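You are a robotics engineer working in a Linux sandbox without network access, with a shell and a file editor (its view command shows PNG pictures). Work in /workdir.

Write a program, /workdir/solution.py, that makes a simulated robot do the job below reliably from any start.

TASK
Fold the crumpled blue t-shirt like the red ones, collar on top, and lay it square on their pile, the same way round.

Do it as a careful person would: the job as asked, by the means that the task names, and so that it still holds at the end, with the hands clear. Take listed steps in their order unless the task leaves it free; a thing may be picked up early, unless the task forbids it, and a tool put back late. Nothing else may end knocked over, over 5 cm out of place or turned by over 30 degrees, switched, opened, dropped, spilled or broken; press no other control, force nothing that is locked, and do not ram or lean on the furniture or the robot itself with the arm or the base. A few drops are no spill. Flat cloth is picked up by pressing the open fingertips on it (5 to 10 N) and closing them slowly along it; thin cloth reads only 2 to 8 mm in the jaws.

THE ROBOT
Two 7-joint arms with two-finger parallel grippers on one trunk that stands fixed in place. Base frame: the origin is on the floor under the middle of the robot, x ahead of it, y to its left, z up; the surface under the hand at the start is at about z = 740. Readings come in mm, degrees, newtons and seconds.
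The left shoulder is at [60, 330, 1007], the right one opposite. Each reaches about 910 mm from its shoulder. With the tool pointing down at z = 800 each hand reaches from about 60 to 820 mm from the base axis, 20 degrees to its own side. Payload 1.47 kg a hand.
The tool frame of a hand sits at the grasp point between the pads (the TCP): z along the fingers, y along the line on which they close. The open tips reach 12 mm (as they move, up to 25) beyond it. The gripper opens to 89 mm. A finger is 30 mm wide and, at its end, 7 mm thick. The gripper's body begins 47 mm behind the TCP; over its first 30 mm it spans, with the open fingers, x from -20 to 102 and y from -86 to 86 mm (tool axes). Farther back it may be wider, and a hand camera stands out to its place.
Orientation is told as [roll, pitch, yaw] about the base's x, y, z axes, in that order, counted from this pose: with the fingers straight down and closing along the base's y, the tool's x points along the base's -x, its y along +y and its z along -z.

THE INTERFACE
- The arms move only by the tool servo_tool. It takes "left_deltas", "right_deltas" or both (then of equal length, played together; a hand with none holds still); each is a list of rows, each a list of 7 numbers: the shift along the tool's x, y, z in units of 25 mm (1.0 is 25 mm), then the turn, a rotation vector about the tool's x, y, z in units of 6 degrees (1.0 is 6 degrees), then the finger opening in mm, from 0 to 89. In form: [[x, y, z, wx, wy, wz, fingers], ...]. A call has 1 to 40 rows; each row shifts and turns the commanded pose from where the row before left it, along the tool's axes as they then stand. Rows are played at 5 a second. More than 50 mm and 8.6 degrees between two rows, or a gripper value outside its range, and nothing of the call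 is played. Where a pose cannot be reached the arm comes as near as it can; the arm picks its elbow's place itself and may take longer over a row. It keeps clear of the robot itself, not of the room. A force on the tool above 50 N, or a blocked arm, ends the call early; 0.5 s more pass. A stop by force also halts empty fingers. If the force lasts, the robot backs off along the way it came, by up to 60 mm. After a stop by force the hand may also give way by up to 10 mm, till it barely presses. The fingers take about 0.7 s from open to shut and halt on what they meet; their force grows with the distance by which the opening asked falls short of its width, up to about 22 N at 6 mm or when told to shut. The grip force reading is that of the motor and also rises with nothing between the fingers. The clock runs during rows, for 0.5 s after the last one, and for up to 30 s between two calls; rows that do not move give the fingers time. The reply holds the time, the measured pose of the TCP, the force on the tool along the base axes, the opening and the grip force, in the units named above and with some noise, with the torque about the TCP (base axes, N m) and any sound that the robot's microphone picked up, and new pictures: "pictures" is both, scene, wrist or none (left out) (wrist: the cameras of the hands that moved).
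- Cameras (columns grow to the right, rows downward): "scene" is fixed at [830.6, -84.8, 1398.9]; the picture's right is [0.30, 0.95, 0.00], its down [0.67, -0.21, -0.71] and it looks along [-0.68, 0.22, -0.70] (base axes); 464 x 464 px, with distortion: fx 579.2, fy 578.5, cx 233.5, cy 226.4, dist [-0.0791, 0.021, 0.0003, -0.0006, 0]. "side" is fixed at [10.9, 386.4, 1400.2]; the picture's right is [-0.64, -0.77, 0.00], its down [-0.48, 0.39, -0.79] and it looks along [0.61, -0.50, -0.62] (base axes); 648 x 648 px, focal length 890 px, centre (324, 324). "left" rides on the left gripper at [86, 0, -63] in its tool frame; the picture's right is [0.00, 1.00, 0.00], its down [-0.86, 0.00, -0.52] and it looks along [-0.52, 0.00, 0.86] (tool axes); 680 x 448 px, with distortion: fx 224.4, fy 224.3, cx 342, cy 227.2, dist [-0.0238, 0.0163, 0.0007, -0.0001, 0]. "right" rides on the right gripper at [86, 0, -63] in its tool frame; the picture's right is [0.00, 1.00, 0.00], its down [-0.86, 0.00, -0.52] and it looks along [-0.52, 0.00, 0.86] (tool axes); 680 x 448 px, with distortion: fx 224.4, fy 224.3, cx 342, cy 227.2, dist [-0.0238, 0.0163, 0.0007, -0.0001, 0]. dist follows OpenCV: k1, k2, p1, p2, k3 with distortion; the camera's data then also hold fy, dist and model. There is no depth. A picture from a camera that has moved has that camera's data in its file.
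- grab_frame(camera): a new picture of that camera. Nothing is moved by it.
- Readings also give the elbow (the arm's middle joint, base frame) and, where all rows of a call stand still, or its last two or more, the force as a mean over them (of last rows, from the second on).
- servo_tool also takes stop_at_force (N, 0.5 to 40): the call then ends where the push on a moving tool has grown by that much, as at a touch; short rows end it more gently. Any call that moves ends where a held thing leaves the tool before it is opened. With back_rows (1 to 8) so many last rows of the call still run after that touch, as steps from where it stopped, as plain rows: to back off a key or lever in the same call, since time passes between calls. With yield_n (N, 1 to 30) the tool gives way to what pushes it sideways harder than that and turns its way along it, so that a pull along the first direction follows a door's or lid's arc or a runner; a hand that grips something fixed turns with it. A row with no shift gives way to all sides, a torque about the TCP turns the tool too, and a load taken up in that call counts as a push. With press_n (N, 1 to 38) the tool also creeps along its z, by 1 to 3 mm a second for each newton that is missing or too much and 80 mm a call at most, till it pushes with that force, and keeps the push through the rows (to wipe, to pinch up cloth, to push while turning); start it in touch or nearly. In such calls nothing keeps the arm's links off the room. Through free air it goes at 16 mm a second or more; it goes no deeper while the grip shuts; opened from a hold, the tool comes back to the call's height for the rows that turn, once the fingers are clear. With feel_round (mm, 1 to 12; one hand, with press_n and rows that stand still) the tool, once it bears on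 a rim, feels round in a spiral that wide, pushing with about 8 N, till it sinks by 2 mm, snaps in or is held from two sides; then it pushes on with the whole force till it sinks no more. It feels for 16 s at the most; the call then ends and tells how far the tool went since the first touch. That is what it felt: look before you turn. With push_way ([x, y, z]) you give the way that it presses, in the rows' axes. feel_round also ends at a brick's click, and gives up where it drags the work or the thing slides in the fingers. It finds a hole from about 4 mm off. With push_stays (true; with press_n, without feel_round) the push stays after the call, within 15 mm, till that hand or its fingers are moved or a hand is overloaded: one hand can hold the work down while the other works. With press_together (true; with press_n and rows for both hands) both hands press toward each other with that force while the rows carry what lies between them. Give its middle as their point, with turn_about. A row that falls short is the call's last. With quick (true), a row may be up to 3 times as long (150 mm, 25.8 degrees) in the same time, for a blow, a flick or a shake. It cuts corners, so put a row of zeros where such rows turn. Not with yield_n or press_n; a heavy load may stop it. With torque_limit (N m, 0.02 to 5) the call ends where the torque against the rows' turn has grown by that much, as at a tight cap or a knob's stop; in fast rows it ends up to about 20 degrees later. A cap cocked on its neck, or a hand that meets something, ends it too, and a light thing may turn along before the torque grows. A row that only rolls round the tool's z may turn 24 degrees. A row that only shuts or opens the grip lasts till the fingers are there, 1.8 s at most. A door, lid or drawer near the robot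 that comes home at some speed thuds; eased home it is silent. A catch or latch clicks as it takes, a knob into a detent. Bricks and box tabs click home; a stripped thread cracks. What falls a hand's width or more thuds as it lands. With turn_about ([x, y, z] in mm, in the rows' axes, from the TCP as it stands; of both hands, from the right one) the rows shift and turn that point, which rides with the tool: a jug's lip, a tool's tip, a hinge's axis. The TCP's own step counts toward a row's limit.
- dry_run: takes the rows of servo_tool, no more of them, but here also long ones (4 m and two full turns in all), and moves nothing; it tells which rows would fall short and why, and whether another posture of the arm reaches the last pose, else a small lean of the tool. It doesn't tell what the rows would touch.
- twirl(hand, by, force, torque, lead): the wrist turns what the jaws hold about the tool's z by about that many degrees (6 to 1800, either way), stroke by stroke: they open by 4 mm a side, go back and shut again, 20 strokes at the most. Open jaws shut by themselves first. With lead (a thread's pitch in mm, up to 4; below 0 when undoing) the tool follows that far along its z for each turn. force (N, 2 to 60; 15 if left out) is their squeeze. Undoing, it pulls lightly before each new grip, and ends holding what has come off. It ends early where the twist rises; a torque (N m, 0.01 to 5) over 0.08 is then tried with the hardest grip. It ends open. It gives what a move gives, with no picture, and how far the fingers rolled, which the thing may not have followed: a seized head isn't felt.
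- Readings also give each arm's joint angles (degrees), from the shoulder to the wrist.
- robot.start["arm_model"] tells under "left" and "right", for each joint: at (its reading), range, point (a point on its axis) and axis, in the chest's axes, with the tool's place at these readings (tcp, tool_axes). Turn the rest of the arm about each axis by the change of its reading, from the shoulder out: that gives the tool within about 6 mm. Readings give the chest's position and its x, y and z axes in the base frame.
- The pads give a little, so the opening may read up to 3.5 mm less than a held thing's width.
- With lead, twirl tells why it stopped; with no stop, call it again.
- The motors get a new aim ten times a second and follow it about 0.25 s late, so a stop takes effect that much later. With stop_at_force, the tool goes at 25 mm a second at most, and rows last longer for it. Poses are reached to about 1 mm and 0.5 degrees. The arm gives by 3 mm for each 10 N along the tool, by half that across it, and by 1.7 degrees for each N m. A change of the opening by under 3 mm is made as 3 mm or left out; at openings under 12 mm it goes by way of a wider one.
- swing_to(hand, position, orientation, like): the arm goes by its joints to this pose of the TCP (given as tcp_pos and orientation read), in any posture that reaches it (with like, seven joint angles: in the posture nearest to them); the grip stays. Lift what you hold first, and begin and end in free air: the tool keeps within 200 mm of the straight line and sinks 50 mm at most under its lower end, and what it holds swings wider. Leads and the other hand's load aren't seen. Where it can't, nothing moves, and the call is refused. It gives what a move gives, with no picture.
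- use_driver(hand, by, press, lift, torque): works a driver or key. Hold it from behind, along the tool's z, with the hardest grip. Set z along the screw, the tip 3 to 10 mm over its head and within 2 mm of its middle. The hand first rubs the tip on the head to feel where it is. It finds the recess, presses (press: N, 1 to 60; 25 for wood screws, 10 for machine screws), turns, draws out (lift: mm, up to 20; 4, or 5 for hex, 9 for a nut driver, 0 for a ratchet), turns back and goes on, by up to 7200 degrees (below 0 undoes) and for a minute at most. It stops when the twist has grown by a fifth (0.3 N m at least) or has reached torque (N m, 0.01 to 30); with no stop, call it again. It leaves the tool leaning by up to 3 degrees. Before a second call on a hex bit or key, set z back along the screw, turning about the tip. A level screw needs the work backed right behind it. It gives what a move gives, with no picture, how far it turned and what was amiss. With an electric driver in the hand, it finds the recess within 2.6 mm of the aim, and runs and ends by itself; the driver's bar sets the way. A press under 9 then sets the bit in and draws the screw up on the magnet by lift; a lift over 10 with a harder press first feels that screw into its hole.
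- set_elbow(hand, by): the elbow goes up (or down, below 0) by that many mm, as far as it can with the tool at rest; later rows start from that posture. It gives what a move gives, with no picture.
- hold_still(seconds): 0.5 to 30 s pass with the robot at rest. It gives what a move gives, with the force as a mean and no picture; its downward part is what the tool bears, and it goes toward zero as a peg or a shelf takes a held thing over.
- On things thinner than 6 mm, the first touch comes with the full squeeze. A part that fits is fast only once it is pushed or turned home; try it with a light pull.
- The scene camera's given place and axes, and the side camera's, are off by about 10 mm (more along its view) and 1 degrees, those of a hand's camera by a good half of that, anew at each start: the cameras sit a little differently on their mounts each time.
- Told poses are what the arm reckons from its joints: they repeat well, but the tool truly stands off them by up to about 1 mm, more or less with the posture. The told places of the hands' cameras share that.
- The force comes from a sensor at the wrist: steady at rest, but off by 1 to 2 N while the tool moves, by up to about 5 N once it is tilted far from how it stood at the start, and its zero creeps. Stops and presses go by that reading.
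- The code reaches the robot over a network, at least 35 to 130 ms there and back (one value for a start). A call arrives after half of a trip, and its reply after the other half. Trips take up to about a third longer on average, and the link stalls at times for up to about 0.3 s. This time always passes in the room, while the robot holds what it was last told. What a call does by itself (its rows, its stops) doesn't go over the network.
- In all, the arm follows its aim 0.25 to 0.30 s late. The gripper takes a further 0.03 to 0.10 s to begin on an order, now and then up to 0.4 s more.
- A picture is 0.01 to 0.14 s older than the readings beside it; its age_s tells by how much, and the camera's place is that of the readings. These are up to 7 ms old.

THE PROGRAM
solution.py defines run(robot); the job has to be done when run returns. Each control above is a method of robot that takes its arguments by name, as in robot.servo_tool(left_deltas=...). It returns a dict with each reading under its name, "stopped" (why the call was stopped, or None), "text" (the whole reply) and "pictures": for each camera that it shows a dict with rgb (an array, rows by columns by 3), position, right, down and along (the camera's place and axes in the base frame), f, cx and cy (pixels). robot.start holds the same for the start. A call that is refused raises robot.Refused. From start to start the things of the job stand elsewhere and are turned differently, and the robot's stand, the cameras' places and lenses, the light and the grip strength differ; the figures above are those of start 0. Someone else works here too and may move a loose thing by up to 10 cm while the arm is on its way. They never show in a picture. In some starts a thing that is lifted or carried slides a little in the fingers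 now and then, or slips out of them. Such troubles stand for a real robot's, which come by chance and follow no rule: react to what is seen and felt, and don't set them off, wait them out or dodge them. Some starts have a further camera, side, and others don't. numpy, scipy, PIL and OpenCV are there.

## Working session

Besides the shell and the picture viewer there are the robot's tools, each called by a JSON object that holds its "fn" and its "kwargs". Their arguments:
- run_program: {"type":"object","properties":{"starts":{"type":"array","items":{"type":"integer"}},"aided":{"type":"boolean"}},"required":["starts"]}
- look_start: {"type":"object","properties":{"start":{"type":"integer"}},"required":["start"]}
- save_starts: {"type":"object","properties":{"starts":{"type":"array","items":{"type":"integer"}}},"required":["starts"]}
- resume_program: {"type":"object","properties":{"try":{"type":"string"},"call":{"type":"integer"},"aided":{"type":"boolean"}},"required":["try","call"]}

Start 0 reads:
clock: 0.0
left_tcp_pos: [395.4, 240.9, 1041.7]
left_orientation: [0.0, -0.1, 0.1]
left_wrist_force: [0.0, 0.0, 0.0]
left_wrist_torque: [0.0, 0.0, 0.0]
left_gripper_width: 88.9
left_grip_force: 0.1
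left_joint angles: [81.0, -44.2, -47.1, 127.4, -30.9, 86.6, -134.6]
left_elbow: [70.0, 512.1, 1242.1]
right_tcp_pos: [378.5, -101.7, 1076.6]
right_orientation: [0.1, -0.1, 0.1]
right_wrist_force: [0.0, 0.0, 0.0]
right_wrist_torque: [0.0, 0.0, 0.0]
right_gripper_width: 88.9
right_grip_force: 0.1
right_joint angles: [47.5, -17.3, -10.1, 116.4, -3.0, 80.5, -141.7]
right_elbow: [41.0, -364.2, 1302.0]
chest position: [0.1, 0.1, 1007.0]
chest axes: [[1.0, 0.0004, 0.0], [-0.0004, 1.0, 0.0], [0.0, 0.0, 1.0]]
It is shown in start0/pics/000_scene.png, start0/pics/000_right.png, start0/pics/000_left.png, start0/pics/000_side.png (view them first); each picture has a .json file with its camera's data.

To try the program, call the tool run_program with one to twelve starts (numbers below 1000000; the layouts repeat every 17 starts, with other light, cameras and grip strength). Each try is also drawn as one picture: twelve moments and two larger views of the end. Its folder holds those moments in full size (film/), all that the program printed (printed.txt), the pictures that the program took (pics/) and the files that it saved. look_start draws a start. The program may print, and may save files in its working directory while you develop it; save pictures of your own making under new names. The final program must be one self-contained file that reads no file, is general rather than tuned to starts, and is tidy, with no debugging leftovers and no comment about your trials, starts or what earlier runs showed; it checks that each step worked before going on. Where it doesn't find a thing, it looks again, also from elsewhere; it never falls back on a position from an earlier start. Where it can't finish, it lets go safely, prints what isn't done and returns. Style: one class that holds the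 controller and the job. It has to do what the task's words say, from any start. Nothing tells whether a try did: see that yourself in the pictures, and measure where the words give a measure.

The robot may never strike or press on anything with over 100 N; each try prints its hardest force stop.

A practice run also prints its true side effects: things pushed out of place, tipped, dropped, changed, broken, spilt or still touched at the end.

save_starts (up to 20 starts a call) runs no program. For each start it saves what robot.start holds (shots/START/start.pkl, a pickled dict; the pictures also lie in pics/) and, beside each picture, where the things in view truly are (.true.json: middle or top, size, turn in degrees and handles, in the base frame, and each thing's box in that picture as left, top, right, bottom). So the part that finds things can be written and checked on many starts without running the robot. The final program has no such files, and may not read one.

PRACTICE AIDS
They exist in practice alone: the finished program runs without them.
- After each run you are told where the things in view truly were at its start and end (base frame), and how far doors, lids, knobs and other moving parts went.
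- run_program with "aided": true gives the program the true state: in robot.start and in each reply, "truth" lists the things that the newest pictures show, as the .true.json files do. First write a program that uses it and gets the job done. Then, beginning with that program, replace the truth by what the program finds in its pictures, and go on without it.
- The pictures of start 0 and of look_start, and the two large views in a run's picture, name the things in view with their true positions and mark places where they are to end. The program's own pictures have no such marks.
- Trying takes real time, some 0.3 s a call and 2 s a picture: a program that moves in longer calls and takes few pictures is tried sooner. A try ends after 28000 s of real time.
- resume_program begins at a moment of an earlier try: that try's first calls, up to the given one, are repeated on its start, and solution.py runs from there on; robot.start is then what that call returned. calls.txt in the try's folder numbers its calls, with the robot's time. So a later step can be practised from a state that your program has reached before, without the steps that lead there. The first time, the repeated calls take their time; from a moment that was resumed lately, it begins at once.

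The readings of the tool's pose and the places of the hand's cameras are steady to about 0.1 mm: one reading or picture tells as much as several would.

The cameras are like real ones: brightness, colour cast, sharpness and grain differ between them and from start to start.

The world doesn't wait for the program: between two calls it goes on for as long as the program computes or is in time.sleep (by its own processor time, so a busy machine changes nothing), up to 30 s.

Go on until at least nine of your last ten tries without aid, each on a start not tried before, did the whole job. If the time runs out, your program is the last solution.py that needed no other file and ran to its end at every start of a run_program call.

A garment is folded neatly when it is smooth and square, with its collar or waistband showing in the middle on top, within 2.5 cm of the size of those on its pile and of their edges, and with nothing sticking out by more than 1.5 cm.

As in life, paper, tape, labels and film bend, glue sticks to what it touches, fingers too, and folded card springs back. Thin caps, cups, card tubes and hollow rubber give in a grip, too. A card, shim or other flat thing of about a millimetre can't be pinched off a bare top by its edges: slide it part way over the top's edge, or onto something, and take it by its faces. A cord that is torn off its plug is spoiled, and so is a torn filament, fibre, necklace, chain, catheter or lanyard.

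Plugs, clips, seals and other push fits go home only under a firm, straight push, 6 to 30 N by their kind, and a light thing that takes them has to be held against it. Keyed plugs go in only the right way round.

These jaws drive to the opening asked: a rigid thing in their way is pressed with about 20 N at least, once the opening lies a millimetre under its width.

```bash
cd /workdir; ls -laR . | head -50; for f in start0/pics/*.json; do echo $f; cat $f; echo; done; nproc; free -g; python3 -c "import cv2, numpy, scipy; print(cv2.__version__, numpy.__version__, scipy.__version__)"; pip list 2>/dev/null
```

```text
.:
total 16
drwxr-xr-x  4 agent agent 4096 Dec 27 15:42 .
drwxr-xr-x 22 root  root  4096 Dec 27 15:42 ..
drwxr-xr-x  2 agent agent 4096 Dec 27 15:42 pics
drwxr-xr-x  3 agent agent 4096 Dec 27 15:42 start0

./pics:
total 8
drwxr-xr-x 2 agent agent 4096 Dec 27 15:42 .
drwxr-xr-x 4 agent agent 4096 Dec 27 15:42 ..

./start0:
total 12
drwxr-xr-x 3 agent agent 4096 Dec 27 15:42 .
drwxr-xr-x 4 agent agent 4096 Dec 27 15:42 ..
drwxr-xr-x 2 agent agent 4096 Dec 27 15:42 pics

./start0/pics:
total 1396
drwxr-xr-x 2 agent agent   4096 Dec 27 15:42 .
drwxr-xr-x 3 agent agent   4096 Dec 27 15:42 ..
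-rw-r--r-- 1 agent agent    272 Jan  1  1970 000_left.json
-rw-r--r-- 1 agent agent 329827 Jan  1  1970 000_left.png
-rw-r--r-- 1 agent agent    273 Jan  1  1970 000_right.json
-rw-r--r-- 1 agent agent 316049 Jan  1  1970 000_right.png
-rw-r--r-- 1 agent agent    273 Jan  1  1970 000_scene.json
-rw-r--r-- 1 agent agent 293767 Jan  1  1970 000_scene.png
-rw-r--r-- 1 agent agent    196 Jan  1  1970 000_side.json
-rw-r--r-- 1 agent agent 457562 Jan  1  1970 000_side.png
start0/pics/000_left.json
{"position": [310.6, 241.3, 1104.8], "right": [-0.0022, 1.0, 0.0012], "down": [0.8562, 0.0013, 0.5166], "along": [0.5166, 0.0022, -0.8562], "f": 224.4, "cx": 342.0, "cy": 227.2, "fy": 224.3, "dist": [-0.0238, 0.0163, 0.0007, -0.0001, 0], "model": "radial", "age_s": 0.042}
start0/pics/000_right.json
{"position": [292.5, -102.2, 1139.6], "right": [-0.0018, 1.0, 0.0029], "down": [0.8562, 0.0001, 0.5165], "along": [0.5165, 0.0034, -0.8562], "f": 224.4, "cx": 342.0, "cy": 227.2, "fy": 224.3, "dist": [-0.0238, 0.0163, 0.0007, -0.0001, 0], "model": "radial", "age_s": 0.055}
start0/pics/000_scene.json
{"position": [830.6, -84.8, 1398.9], "right": [0.3036, 0.9528, 0.0], "down": [0.6688, -0.2131, -0.7123], "along": [-0.6787, 0.2162, -0.7019], "f": 579.2, "cx": 233.5, "cy": 226.4, "fy": 578.5, "dist": [-0.0791, 0.021, 0.0003, -0.0006, 0], "model": "radial", "age_s": 0.086}
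start0/pics/000_side.json
{"position": [10.9, 386.4, 1400.2], "right": [-0.6369, -0.7709, 0.0], "down": [-0.4754, 0.3928, -0.7872], "along": [0.6069, -0.5014, -0.6167], "f": 890.2, "cx": 324.0, "cy": 324.0, "age_s": 0.126}
2
               total        used        free      shared  buff/cache   available
Mem:               3           0           3           0           0           3
Swap:              0           0           0
4.12.0 2.3.5 1.16.1
```

View /workdir/start0/pics/000_scene.png

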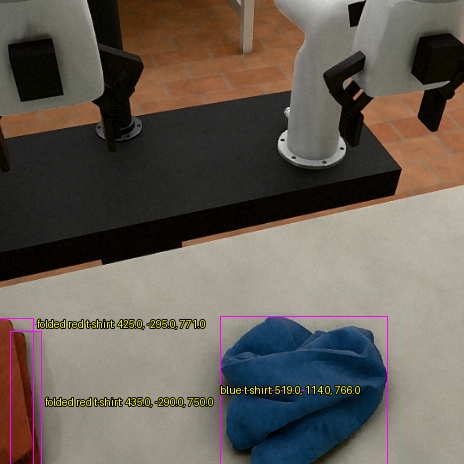

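View /workdir/start0/pics/000_side.png

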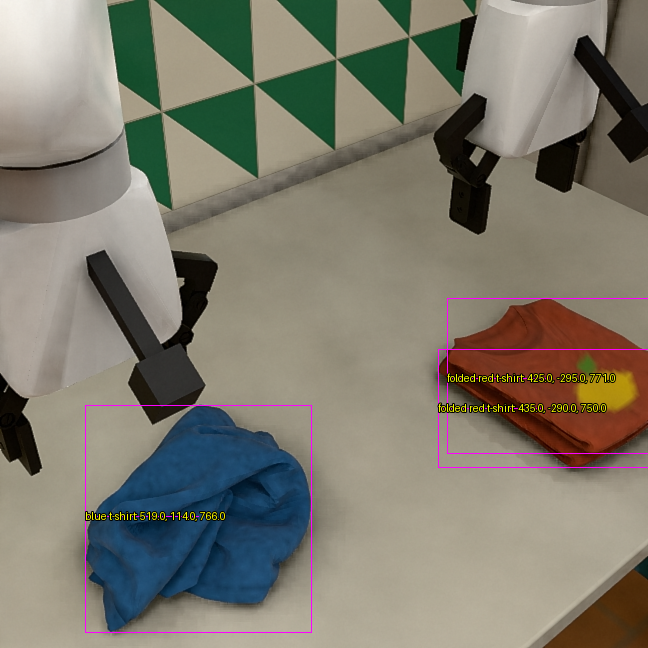

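View /workdir/start0/pics/000_left.png

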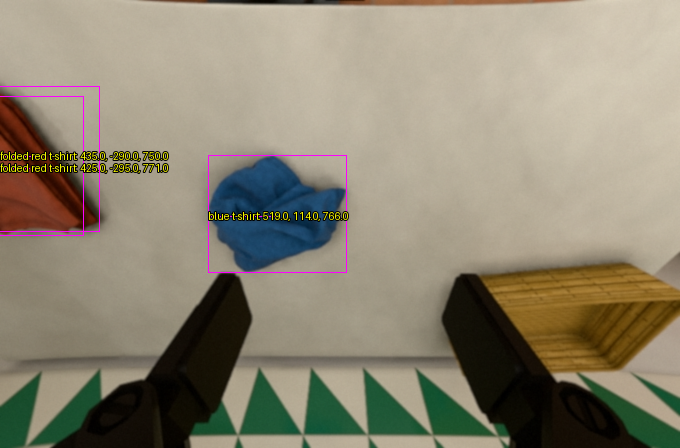

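View /workdir/start0/pics/000_right.png

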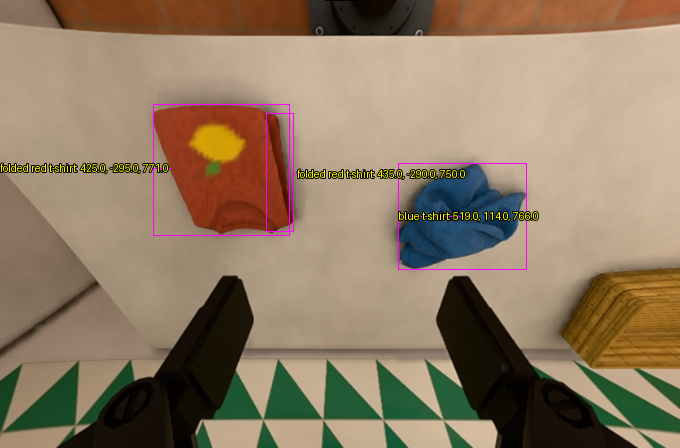

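{"fn": "save_starts", "kwargs": {"starts": [0,1,2,3,4,5,6,7,8,9,10,11,12,13,14,15,16]}}

```text
shots/0: start.pkl, pics/000_scene.true.json, pics/000_right.true.json, pics/000_left.true.json, pics/000_side.true.json
shots/1: start.pkl, pics/000_scene.true.json, pics/000_right.true.json, pics/000_left.true.json, pics/000_side.true.json
shots/2: start.pkl, pics/000_scene.true.json, pics/000_right.true.json, pics/000_left.true.json, pics/000_side.true.json
shots/3: start.pkl, pics/000_scene.true.json, pics/000_right.true.json, pics/000_left.true.json, pics/000_side.true.json
shots/4: start.pkl, pics/000_scene.true.json, pics/000_right.true.json, pics/000_left.true.json, pics/000_side.true.json
shots/5: start.pkl, pics/000_scene.true.json, pics/000_right.true.json, pics/000_left.true.json, pics/000_side.true.json
shots/6: start.pkl, pics/000_scene.true.json, pics/000_right.true.json, pics/000_left.true.json, pics/000_side.true.json
shots/7: start.pkl, pics/000_scene.true.json, pics/000_right.true.json, pics/000_left.true.json, pics/000_side.true.json
shots/8: start.pkl, pics/000_scene.true.json, pics/000_right.true.json, pics/000_left.true.json, pics/000_side.true.json
shots/9: start.pkl, pics/000_scene.true.json, pics/000_right.true.json, pics/000_left.true.json, pics/000_side.true.json
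shots/10: start.pkl, pics/000_scene.true.json, pics/000_right.true.json, pics/000_left.true.json, pics/000_side.true.json
shots/11: start.pkl, pics/000_scene.true.json, pics/000_right.true.json, pics/000_left.true.json, pics/000_side.true.json
shots/12: start.pkl, pics/000_scene.true.json, pics/000_right.true.json, pics/000_left.true.json, pics/000_side.true.json
shots/13: start.pkl, pics/000_scene.true.json, pics/000_right.true.json, pics/000_left.true.json, pics/000_side.true.json
shots/14: start.pkl, pics/000_scene.true.json, pics/000_right.true.json, pics/000_left.true.json, pics/000_side.true.json
shots/15: start.pkl, pics/000_scene.true.json, pics/000_right.true.json, pics/000_left.true.json, pics/000_side.true.json
shots/16: start.pkl, pics/000_scene.true.json, pics/000_right.true.json, pics/000_left.true.json, pics/000_side.true.json
```

```bash
cd /workdir; ls shots/0 shots/0/pics; cat shots/0/pics/000_right.true.json; echo; python3 - <<'E'
import pickle, json, numpy as np
s=pickle.load(open('shots/0/start.pkl','rb'))
for k,v in s.items():
    if k=='pictures':
        for c,p in v.items(): print(c,{a:(b if a!='rgb' else b.shape) for a,b in p.items()})
    else: print(k,':',v)
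for i in range(17):
    s=pickle.load(open(f'shots/{i}/start.pkl','rb'))
    print(i, s['left_tcp_pos'], s['right_tcp_pos'], {c:(p['rgb'].shape,round(p['f']),p['position']) for c,p in s['pictures'].items()})
E
```

```text
shots/0:
pics
start.pkl

shots/0/pics:
000_left.json
000_left.png
000_left.true.json
000_right.json
000_right.png
000_right.true.json
000_scene.json
000_scene.png
000_scene.true.json
000_side.json
000_side.png
000_side.true.json
{"time_s": 0.0, "things": [{"name": "blue t-shirt", "centre": [519.0, 114.0, 766.0], "corners": [[404.0, 134.0, 745.0], [469.0, 28.0, 771.0], [631.0, 38.0, 747.0], [537.0, 227.0, 748.0]], "top_z": 813.0, "own_corners": [[538.0, 111.0, 741.0], [496.0, 162.0, 741.0], [469.0, 195.0, 745.0], [595.0, 51.0, 741.0]], "lies_open": 0.24, "neck": [503.0, 228.0, 741.0], "box": [398, 163, 526, 269]}, {"name": "folded red t-shirt", "centre": [425.0, -295.0, 771.0], "size": [189.0, 229.0, 21.0], "yaw": -89.0, "tilt": 0, "foot_top_z": [761.0, 782.0], "box": [153, 104, 289, 235]}, {"name": "folded red t-shirt", "centre": [435.0, -290.0, 750.0], "size": [189.0, 229.0, 21.0], "yaw": -91.0, "tilt": 0, "foot_top_z": [738.0, 762.0], "box": [266, 113, 293, 231]}]}
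stopped : None
text : clock: 0.0
left_tcp_pos: [395.4, 240.9, 1041.7]
left_orientation: [0.0, -0.1, 0.1]
left_wrist_force: [0.0, 0.0, 0.0]
left_wrist_torque: [0.0, 0.0, 0.0]
left_gripper_width: 88.9
left_grip_force: 0.1
left_joint angles: [81.0, -44.2, -47.1, 127.4, -30.9, 86.6, -134.6]
left_elbow: [70.0, 512.1, 1242.1]
right_tcp_pos: [378.5, -101.7, 1076.6]
right_orientation: [0.1, -0.1, 0.1]
right_wrist_force: [0.0, 0.0, 0.0]
right_wrist_torque: [0.0, 0.0, 0.0]
right_gripper_width: 88.9
right_grip_force: 0.1
right_joint angles: [47.5, -17.3, -10.1, 116.4, -3.0, 80.5, -141.7]
right_elbow: [41.0, -364.2, 1302.0]
chest position: [0.1, 0.1, 1007.0]
chest axes: [[1.0, 0.0004, 0.0], [-0.0004, 1.0, 0.0], [0.0, 0.0, 1.0]]
clock : 0.0
left_tcp_pos : [395.4, 240.9, 1041.7]
left_orientation : [0.0, -0.1, 0.1]
left_wrist_force : [0.0, 0.0, 0.0]
left_wrist_torque : [0.0, 0.0, 0.0]
left_gripper_width : 88.9
left_grip_force : 0.1
left_joint angles : [81.0, -44.2, -47.1, 127.4, -30.9, 86.6, -134.6]
left_elbow : [70.0, 512.1, 1242.1]
right_tcp_pos : [378.5, -101.7, 1076.6]
right_orientation : [0.1, -0.1, 0.1]
right_wrist_force : [0.0, 0.0, 0.0]
right_wrist_torque : [0.0, 0.0, 0.0]
right_gripper_width : 88.9
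right_grip_force : 0.1
right_joint angles : [47.5, -17.3, -10.1, 116.4, -3.0, 80.5, -141.7]
right_elbow : [41.0, -364.2, 1302.0]
chest position : [0.1, 0.1, 1007.0]
chest axes : [[1.0, 0.0004, 0.0], [-0.0004, 1.0, 0.0], [0.0, 0.0, 1.0]]
scene {'position': array([ 830.6,  -84.8, 1398.9]), 'right': array([0.3036, 0.9528, 0.    ]), 'down': array([ 0.6688, -0.2131, -0.7123]), 'along': array([-0.6787,  0.2162, -0.7019]), 'f': 579.2, 'cx': 233.5, 'cy': 226.4, 'fy': 578.5, 'dist': array([-0.0791,  0.021 ,  0.0003, -0.0006,  0.    ]), 'model': 'radial', 'age_s': 0.086, 'rgb': (464, 464, 3)}
right {'position': array([ 292.5, -102.2, 1139.6]), 'right': array([-0.0018,  1.    ,  0.0029]), 'down': array([8.562e-01, 1.000e-04, 5.165e-01]), 'along': array([ 0.5165,  0.0034, -0.8562]), 'f': 224.4, 'cx': 342.0, 'cy': 227.2, 'fy': 224.3, 'dist': array([-0.0238,  0.0163,  0.0007, -0.0001,  0.    ]), 'model': 'radial', 'age_s': 0.055, 'rgb': (448, 680, 3)}
left {'position': array([ 310.6,  241.3, 1104.8]), 'right': array([-0.0022,  1.    ,  0.0012]), 'down': array([0.8562, 0.0013, 0.5166]), 'along': array([ 0.5166,  0.0022, -0.8562]), 'f': 224.4, 'cx': 342.0, 'cy': 227.2, 'fy': 224.3, 'dist': array([-0.0238,  0.0163,  0.0007, -0.0001,  0.    ]), 'model': 'radial', 'age_s': 0.042, 'rgb': (448, 680, 3)}
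side {'position': array([  10.9,  386.4, 1400.2]), 'right': array([-0.6369, -0.7709,  0.    ]), 'down': array([-0.4754,  0.3928, -0.7872]), 'along': array([ 0.6069, -0.5014, -0.6167]), 'f': 890.2, 'cx': 324.0, 'cy': 324.0, 'age_s': 0.126, 'rgb': (648, 648, 3)}
arm_model : {'left': {'at': [81.02, -44.17, -47.15, 127.37, -30.88, 86.6, -134.62], 'range': [[-175.0, 175.0], [-116.0, 118.0], [-175.0, 175.0], [-3.0, 181.0], [-175.0, 175.0], [-95.0, 178.0], [-175.0, 175.0]], 'point': [[60.0, 330.0, 0.0], [60.0, 330.0, 0.0], [28.1, 531.7, 210.2], [70.1, 512.4, 235.0], [341.5, 294.4, 281.4], [341.5, 294.4, 281.4], [395.1, 240.5, 184.5]], 'axis': [[0.0, 0.0, -1.0], [0.9877, 0.1561, 0.0], [0.1088, -0.6883, -0.7172], [0.5897, 0.6255, -0.5108], [-0.7021, 0.7097, 0.0586], [0.711, 0.7032, 0.0018], [-0.0017, -0.0008, 1.0]], 'slides': [False, False, False, False, False, False, False], 'tcp': [395.4, 240.6, 34.7], 'tool_axes': [[-1.0, -0.0011, -0.0017], [-0.0011, 1.0, 0.0008], [0.0017, 0.0008, -1.0]]}, 'right': {'at': [47.48, -17.29, -10.05, 116.38, -2.96, 80.51, -141.7], 'range': [[-175.0, 175.0], [-116.0, 118.0], [-175.0, 175.0], [-3.0, 181.0], [-175.0, 175.0], [-95.0, 178.0], [-175.0, 175.0]], 'point': [[60.0, -330.0, 0.0], [60.0, -330.0, 0.0], [1.2, -394.2, 279.8], [41.3, -364.0, 295.1], [318.6, -149.6, 316.0], [318.6, -149.6, 316.0], [378.4, -102.2, 219.2]], 'axis': [[0.0, 0.0, 1.0], [-0.7371, 0.6758, 0.0], [-0.2008, -0.219, 0.9548], [-0.6131, 0.7883, 0.0519], [0.7737, 0.6124, -0.1622], [-0.6205, 0.7842, 0.0009], [0.0016, 0.0024, -1.0]], 'slides': [False, False, False, False, False, False, False], 'tcp': [378.6, -101.9, 69.4], 'tool_axes': [[-1.0, -0.0009, -0.0016], [-0.0009, 1.0, 0.0024], [0.0016, 0.0024, -1.0]]}}
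0 [395.4, 240.9, 1041.7] [378.5, -101.7, 1076.6] {'scene': ((464, 464, 3), 579, array([ 830.6,  -84.8, 1398.9])), 'right': ((448, 680, 3), 224, array([ 292.5, -102.2, 1139.6])), 'left': ((448, 680, 3), 224, array([ 310.6,  241.3, 1104.8])), 'side': ((648, 648, 3), 890, array([  10.9,  386.4, 1400.2]))}
1 [419.8, 196.4, 1036.6] [438.6, -148.4, 1059.4] {'scene': ((464, 464, 3), 579, array([ 817.2,  373.8, 1389.4])), 'right': ((448, 680, 3), 224, array([ 352. , -148.7, 1122.7])), 'left': ((448, 680, 3), 224, array([ 334.7,  195.1, 1099.9])), 'side': ((648, 648, 3), 890, array([ 476.2, -466.3, 1390.2]))}
2 [358.4, 159.1, 1100.1] [368.0, -134.0, 1081.2] {'scene': ((464, 464, 3), 563, array([ 758.6, -195.2, 1413.3])), 'right': ((448, 680, 3), 224, array([ 282. , -134.4, 1144.4])), 'left': ((448, 680, 3), 224, array([ 273.4,  159.6, 1163.4])), 'side': ((648, 648, 3), 890, array([ 673. ,  715. , 1596.5]))}
3 [461.7, -33.2, 974.7] [349.4, -403.4, 1100.6] {'scene': ((464, 464, 3), 579, array([ 848.3,   24.9, 1496.5])), 'right': ((448, 680, 3), 224, array([ 263.6, -403.4, 1163.8])), 'left': ((448, 680, 3), 224, array([ 374.7,  -32.4, 1038.1])), 'side': ((648, 648, 3), 890, array([ 967.1, -552. , 1334.4]))}
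4 [436.8, 154.0, 1022.7] [423.9, -186.2, 1037.1] {'scene': ((464, 464, 3), 560, array([ 862.2,   58.5, 1381. ])), 'right': ((448, 680, 3), 224, array([ 337.3, -186.3, 1100.4])), 'left': ((448, 680, 3), 224, array([ 350.9,  152.2, 1085.4])), 'side': ((648, 648, 3), 890, array([ 447.5, -531.9, 1353.5]))}
5 [386.5, 321.2, 1051.1] [383.0, -82.0, 1096.1] {'scene': ((464, 464, 3), 579, array([ 602.9,  436.7, 1502.6])), 'right': ((448, 680, 3), 224, array([ 296.8,  -81.7, 1159.2])), 'left': ((448, 680, 3), 224, array([ 299.3,  321.4, 1114.5])), 'side': ((648, 648, 3), 890, array([-180.6,  537.9, 1728.4]))}
6 [354.9, 165.6, 1090.1] [439.5, -144.5, 1028.9] {'scene': ((464, 464, 3), 579, array([ 782.6,    5.1, 1462.3])), 'right': ((448, 680, 3), 224, array([ 352.9, -144.4, 1092. ])), 'left': ((448, 680, 3), 224, array([ 268.7,  164. , 1153.2])), 'side': ((648, 648, 3), 890, array([ 578.3, -520. , 1286.2]))}
7 [350.5, 174.6, 1100.4] [430.3, -172.2, 1056.5] {'scene': ((464, 464, 3), 579, array([ 642.6,  524.3, 1303.5])), 'right': ((448, 680, 3), 224, array([ 344.2, -171.4, 1119.6])), 'left': ((448, 680, 3), 224, array([ 263.3,  175.8, 1163.9])), 'side': ((648, 648, 3), 890, array([ 718.8, -808.9, 1492. ]))}
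8 [457.6, 284.4, 1025.4] [381.5, -86.9, 1060.7] {'scene': ((464, 464, 3), 545, array([ 907.3,  -35.1, 1373.4])), 'right': ((448, 680, 3), 224, array([ 295.4,  -87.2, 1123.8])), 'left': ((448, 680, 3), 224, array([ 372.6,  283.8, 1088.5])), 'side': ((648, 648, 3), 890, array([ 785. ,  559.4, 1250.8]))}
9 [470.9, 391.1, 1009.3] [463.2, 16.4, 1034.2] {'scene': ((464, 464, 3), 579, array([ 814.7,  569.8, 1338.4])), 'right': ((448, 680, 3), 224, array([ 376.5,   16.8, 1097.4])), 'left': ((448, 680, 3), 224, array([ 384.6,  389.8, 1072.5])), 'side': ((648, 648, 3), 890, array([  93.6,  560.9, 1339.1]))}
10 [378.7, 264.6, 1074.0] [453.8, -87.4, 996.4] {'scene': ((464, 464, 3), 579, array([ -66.4,  451.5, 1282.1])), 'right': ((448, 680, 3), 224, array([ 368.2,  -87.7, 1059.6])), 'left': ((448, 680, 3), 224, array([ 292.9,  266. , 1137.2])), 'side': ((648, 648, 3), 835, array([ 850.7,  138.9, 1424.6]))}
11 [411.7, 211.3, 1071.4] [428.0, -175.9, 1072.6] {'scene': ((464, 464, 3), 579, array([ 964.1,  153.6, 1425.3])), 'right': ((448, 680, 3), 224, array([ 342.2, -176. , 1135.7])), 'left': ((448, 680, 3), 224, array([ 325.1,  212.3, 1134.8])), 'side': ((648, 648, 3), 890, array([ 956.6, -552.3, 1673.5]))}
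12 [429.2, 172.3, 1050.2] [499.5, -284.4, 1014.7] {'scene': ((464, 464, 3), 579, array([ 814.8, -455.4, 1343.3])), 'right': ((448, 680, 3), 224, array([ 412.8, -284.4, 1077.8])), 'left': ((448, 680, 3), 224, array([ 342.9,  170.8, 1113.5])), 'side': ((648, 648, 3), 890, array([1006.9,  175.9, 1768.5]))}
13 [455.7, 404.0, 1072.9] [461.0, -40.8, 1027.8] {'scene': ((464, 464, 3), 579, array([ 911.9,  542.5, 1774. ])), 'right': ((448, 680, 3), 224, array([ 375.2,  -40.8, 1091.1])), 'left': ((448, 680, 3), 224, array([ 369.5,  405.5, 1136.3])), 'side': ((648, 648, 3), 890, array([ 697. , -306. , 1335.5]))}
14 [381.5, 89.8, 1058.1] [383.6, -258.5, 1096.3] {'scene': ((464, 464, 3), 577, array([ 946.2,  188.8, 1339.1])), 'right': ((448, 680, 3), 224, array([ 297.7, -258.5, 1158.9])), 'left': ((448, 680, 3), 224, array([ 294.3,   91.2, 1121.5])), 'side': ((648, 648, 3), 890, array([ 900.3, -426.4, 1338.6]))}
15 [399.7, 234.0, 1041.9] [451.4, -102.5, 1014.6] {'scene': ((464, 464, 3), 569, array([8.0730e+02, 1.1000e+00, 1.3958e+03])), 'right': ((448, 680, 3), 224, array([ 365.1, -102.4, 1077.9])), 'left': ((448, 680, 3), 224, array([ 312.2,  233.3, 1105. ])), 'side': ((648, 648, 3), 890, array([ 821.5, -586. , 1542.8]))}
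16 [427.8, 174.4, 1052.2] [432.3, -164.6, 1040.6] {'scene': ((464, 464, 3), 556, array([ 791. ,  145.1, 1387.7])), 'right': ((448, 680, 3), 224, array([ 346.1, -164.8, 1103.5])), 'left': ((448, 680, 3), 224, array([ 342.9,  174.3, 1115.5])), 'side': ((648, 648, 3), 890, array([ 791. , -582. , 1622.2]))}
```

```bash
cd /workdir; mkdir -p v; python3 - <<'E'
import pickle, json, numpy as np, cv2, glob
for i in range(17):
    th={}
    for f in glob.glob(f'shots/{i}/pics/*.true.json'):
        for t in json.load(open(f))['things']:
            th[(t['name'],tuple(t['centre']))]=t
    print(i)
    for t in th.values():
        print('   ',{k:v for k,v in t.items() if k not in('box','corners','tilt')})
for g in range(3):
    rows=[]
    for i in range(g*6,min(17,g*6+6)):
        s=pickle.load(open(f'shots/{i}/start.pkl','rb'))
        ims=[]
        for c in ['right','left','scene','side']:
            im=s['pictures'][c]['rgb'][:,:,::-1]
            h=280
            ims.append(cv2.resize(im,(int(im.shape[1]*h/im.shape[0]),h),interpolation=cv2.INTER_AREA))
        r=np.hstack(ims).copy(); cv2.putText(r,str(i),(5,25),0,0.9,(0,255,255),2); rows.append(r)
    cv2.imwrite(f'v/starts{g}.png',np.vstack(rows))
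E
```

```text
0
    {'name': 'blue t-shirt', 'centre': [519.0, 114.0, 766.0], 'top_z': 813.0, 'own_corners': [[538.0, 111.0, 741.0], [496.0, 162.0, 741.0], [469.0, 195.0, 745.0], [595.0, 51.0, 741.0]], 'lies_open': 0.24, 'neck': [503.0, 228.0, 741.0]}
    {'name': 'folded red t-shirt', 'centre': [425.0, -295.0, 771.0], 'size': [189.0, 229.0, 21.0], 'yaw': -89.0, 'foot_top_z': [761.0, 782.0]}
    {'name': 'folded red t-shirt', 'centre': [435.0, -290.0, 750.0], 'size': [189.0, 229.0, 21.0], 'yaw': -91.0, 'foot_top_z': [738.0, 762.0]}
1
    {'name': 'blue t-shirt', 'centre': [622.0, 49.0, 766.0], 'top_z': 813.0, 'own_corners': [[637.0, 37.0, 741.0], [624.0, 102.0, 741.0], [616.0, 143.0, 745.0], [660.0, -43.0, 741.0]], 'lies_open': 0.24, 'neck': [660.0, 157.0, 741.0]}
    {'name': 'folded red t-shirt', 'centre': [525.0, -344.0, 771.0], 'size': [189.0, 229.0, 21.0], 'yaw': -89.0, 'foot_top_z': [761.0, 782.0]}
    {'name': 'folded red t-shirt', 'centre': [535.0, -340.0, 750.0], 'size': [189.0, 229.0, 21.0], 'yaw': -91.0, 'foot_top_z': [738.0, 762.0]}
2
    {'name': 'blue t-shirt', 'centre': [490.0, -12.0, 766.0], 'top_z': 813.0, 'own_corners': [[507.0, -19.0, 741.0], [478.0, 41.0, 741.0], [460.0, 79.0, 745.0], [549.0, -91.0, 741.0]], 'lies_open': 0.24, 'neck': [500.0, 103.0, 741.0]}
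    {'name': 'folded red t-shirt', 'centre': [375.0, -345.0, 771.0], 'size': [189.0, 229.0, 21.0], 'yaw': -89.0, 'foot_top_z': [761.0, 782.0]}
    {'name': 'folded red t-shirt', 'centre': [385.0, -340.0, 750.0], 'size': [189.0, 229.0, 21.0], 'yaw': -91.0, 'foot_top_z': [738.0, 762.0]}
3
    {'name': 'blue t-shirt', 'centre': [608.0, -337.0, 766.0], 'top_z': 813.0, 'own_corners': [[626.0, -342.0, 741.0], [590.0, -286.0, 741.0], [566.0, -252.0, 745.0], [678.0, -407.0, 741.0]], 'lies_open': 0.24, 'neck': [602.0, -222.0, 741.0]}
4
    {'name': 'blue t-shirt', 'centre': [516.0, 24.0, 766.0], 'top_z': 813.0, 'own_corners': [[535.0, 20.0, 741.0], [494.0, 73.0, 741.0], [467.0, 105.0, 745.0], [591.0, -40.0, 741.0]], 'lies_open': 0.24, 'neck': [501.0, 138.0, 741.0]}
    {'name': 'folded red t-shirt', 'centre': [425.0, -395.0, 771.0], 'size': [189.0, 229.0, 21.0], 'yaw': -89.0, 'foot_top_z': [761.0, 782.0]}
    {'name': 'folded red t-shirt', 'centre': [435.0, -390.0, 750.0], 'size': [189.0, 229.0, 21.0], 'yaw': -91.0, 'foot_top_z': [738.0, 762.0]}
5
    {'name': 'blue t-shirt', 'centre': [405.0, 157.0, 766.0], 'top_z': 813.0, 'own_corners': [[419.0, 144.0, 741.0], [411.0, 211.0, 741.0], [405.0, 252.0, 745.0], [436.0, 63.0, 741.0]], 'lies_open': 0.24, 'neck': [451.0, 263.0, 741.0]}
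    {'name': 'folded red t-shirt', 'centre': [425.0, -245.0, 771.0], 'size': [189.0, 229.0, 21.0], 'yaw': -89.0, 'foot_top_z': [761.0, 782.0]}
    {'name': 'folded red t-shirt', 'centre': [435.0, -241.0, 750.0], 'size': [189.0, 229.0, 21.0], 'yaw': -91.0, 'foot_top_z': [738.0, 762.0]}
6
    {'name': 'blue t-shirt', 'centre': [509.0, 73.0, 766.0], 'top_z': 813.0, 'own_corners': [[528.0, 75.0, 741.0], [473.0, 113.0, 741.0], [439.0, 137.0, 745.0], [600.0, 34.0, 741.0]], 'lies_open': 0.24, 'neck': [461.0, 178.0, 741.0]}
    {'name': 'folded red t-shirt', 'centre': [425.0, -345.0, 771.0], 'size': [189.0, 229.0, 21.0], 'yaw': -89.0, 'foot_top_z': [761.0, 782.0]}
    {'name': 'folded red t-shirt', 'centre': [435.0, -340.0, 750.0], 'size': [189.0, 229.0, 21.0], 'yaw': -91.0, 'foot_top_z': [738.0, 762.0]}
7
    {'name': 'blue t-shirt', 'centre': [545.0, 34.0, 766.0], 'top_z': 813.0, 'own_corners': [[562.0, 25.0, 741.0], [538.0, 87.0, 741.0], [523.0, 126.0, 745.0], [597.0, -50.0, 741.0]], 'lies_open': 0.24, 'neck': [565.0, 147.0, 741.0]}
    {'name': 'folded red t-shirt', 'centre': [475.0, -394.0, 771.0], 'size': [189.0, 229.0, 21.0], 'yaw': -89.0, 'foot_top_z': [761.0, 782.0]}
    {'name': 'folded red t-shirt', 'centre': [485.0, -390.0, 750.0], 'size': [189.0, 229.0, 21.0], 'yaw': -91.0, 'foot_top_z': [738.0, 762.0]}
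8
    {'name': 'blue t-shirt', 'centre': [571.0, 84.0, 766.0], 'top_z': 813.0, 'own_corners': [[587.0, 73.0, 741.0], [568.0, 137.0, 741.0], [555.0, 177.0, 745.0], [617.0, -4.0, 741.0]], 'lies_open': 0.24, 'neck': [599.0, 195.0, 741.0]}
    {'name': 'folded red t-shirt', 'centre': [475.0, -245.0, 771.0], 'size': [189.0, 229.0, 21.0], 'yaw': -89.0, 'foot_top_z': [761.0, 782.0]}
    {'name': 'folded red t-shirt', 'centre': [485.0, -241.0, 750.0], 'size': [189.0, 229.0, 21.0], 'yaw': -91.0, 'foot_top_z': [738.0, 762.0]}
9
    {'name': 'blue t-shirt', 'centre': [572.0, 182.0, 766.0], 'top_z': 813.0, 'own_corners': [[589.0, 173.0, 741.0], [563.0, 235.0, 741.0], [546.0, 273.0, 745.0], [628.0, 100.0, 741.0]], 'lies_open': 0.24, 'neck': [587.0, 296.0, 741.0]}
    {'name': 'folded red t-shirt', 'centre': [525.0, -145.0, 771.0], 'size': [189.0, 229.0, 21.0], 'yaw': -89.0, 'foot_top_z': [761.0, 782.0]}
    {'name': 'folded red t-shirt', 'centre': [535.0, -141.0, 750.0], 'size': [189.0, 229.0, 21.0], 'yaw': -91.0, 'foot_top_z': [738.0, 762.0]}
10
    {'name': 'blue t-shirt', 'centre': [544.0, 131.0, 766.0], 'top_z': 813.0, 'own_corners': [[563.0, 127.0, 741.0], [521.0, 180.0, 741.0], [495.0, 212.0, 745.0], [620.0, 67.0, 741.0]], 'lies_open': 0.24, 'neck': [528.0, 245.0, 741.0]}
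    {'name': 'folded red t-shirt', 'centre': [425.0, -295.0, 771.0], 'size': [189.0, 229.0, 21.0], 'yaw': -89.0, 'foot_top_z': [761.0, 782.0]}
    {'name': 'folded red t-shirt', 'centre': [435.0, -290.0, 750.0], 'size': [189.0, 229.0, 21.0], 'yaw': -91.0, 'foot_top_z': [738.0, 762.0]}
11
    {'name': 'blue t-shirt', 'centre': [597.0, -15.0, 766.0], 'top_z': 813.0, 'own_corners': [[612.0, -26.0, 741.0], [595.0, 38.0, 741.0], [583.0, 79.0, 745.0], [641.0, -104.0, 741.0]], 'lies_open': 0.24, 'neck': [627.0, 96.0, 741.0]}
    {'name': 'folded red t-shirt', 'centre': [575.0, -394.0, 771.0], 'size': [189.0, 229.0, 21.0], 'yaw': -89.0, 'foot_top_z': [761.0, 782.0]}
    {'name': 'folded red t-shirt', 'centre': [585.0, -390.0, 750.0], 'size': [189.0, 229.0, 21.0], 'yaw': -91.0, 'foot_top_z': [738.0, 762.0]}
12
    {'name': 'blue t-shirt', 'centre': [579.0, 14.0, 766.0], 'top_z': 813.0, 'own_corners': [[598.0, 16.0, 741.0], [544.0, 54.0, 741.0], [509.0, 78.0, 745.0], [670.0, -26.0, 741.0]], 'lies_open': 0.24, 'neck': [532.0, 119.0, 741.0]}
    {'name': 'folded red t-shirt', 'centre': [475.0, -394.0, 771.0], 'size': [189.0, 229.0, 21.0], 'yaw': -89.0, 'foot_top_z': [761.0, 782.0]}
    {'name': 'folded red t-shirt', 'centre': [485.0, -390.0, 750.0], 'size': [189.0, 229.0, 21.0], 'yaw': -91.0, 'foot_top_z': [738.0, 762.0]}
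13
    {'name': 'blue t-shirt', 'centre': [513.0, 89.0, 766.0], 'top_z': 813.0, 'own_corners': [[530.0, 83.0, 741.0], [495.0, 140.0, 741.0], [473.0, 175.0, 745.0], [580.0, 17.0, 741.0]], 'lies_open': 0.24, 'neck': [510.0, 204.0, 741.0]}
    {'name': 'folded red t-shirt', 'centre': [425.0, -245.0, 771.0], 'size': [189.0, 229.0, 21.0], 'yaw': -89.0, 'foot_top_z': [761.0, 782.0]}
    {'name': 'folded red t-shirt', 'centre': [435.0, -240.0, 750.0], 'size': [189.0, 229.0, 21.0], 'yaw': -91.0, 'foot_top_z': [738.0, 762.0]}
14
    {'name': 'blue t-shirt', 'centre': [604.0, -123.0, 766.0], 'top_z': 813.0, 'own_corners': [[623.0, -127.0, 741.0], [581.0, -74.0, 741.0], [555.0, -42.0, 745.0], [680.0, -186.0, 741.0]], 'lies_open': 0.24, 'neck': [588.0, -9.0, 741.0]}
    {'name': 'folded red t-shirt', 'centre': [525.0, -444.0, 771.0], 'size': [189.0, 229.0, 21.0], 'yaw': -89.0, 'foot_top_z': [761.0, 782.0]}
    {'name': 'folded red t-shirt', 'centre': [535.0, -440.0, 750.0], 'size': [189.0, 229.0, 21.0], 'yaw': -91.0, 'foot_top_z': [738.0, 762.0]}
15
    {'name': 'blue t-shirt', 'centre': [468.0, 123.0, 766.0], 'top_z': 813.0, 'own_corners': [[487.0, 120.0, 741.0], [442.0, 169.0, 741.0], [413.0, 200.0, 745.0], [548.0, 64.0, 741.0]], 'lies_open': 0.24, 'neck': [444.0, 235.0, 741.0]}
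    {'name': 'folded red t-shirt', 'centre': [375.0, -295.0, 771.0], 'size': [189.0, 229.0, 21.0], 'yaw': -89.0, 'foot_top_z': [761.0, 782.0]}
    {'name': 'folded red t-shirt', 'centre': [385.0, -291.0, 750.0], 'size': [189.0, 229.0, 21.0], 'yaw': -91.0, 'foot_top_z': [738.0, 762.0]}
16
    {'name': 'blue t-shirt', 'centre': [457.0, -44.0, 766.0], 'top_z': 813.0, 'own_corners': [[474.0, -53.0, 741.0], [450.0, 9.0, 741.0], [434.0, 48.0, 745.0], [510.0, -128.0, 741.0]], 'lies_open': 0.24, 'neck': [476.0, 69.0, 741.0]}
    {'name': 'folded red t-shirt', 'centre': [375.0, -395.0, 771.0], 'size': [189.0, 229.0, 21.0], 'yaw': -89.0, 'foot_top_z': [761.0, 782.0]}
    {'name': 'folded red t-shirt', 'centre': [385.0, -390.0, 750.0], 'size': [189.0, 229.0, 21.0], 'yaw': -91.0, 'foot_top_z': [738.0, 762.0]}
```

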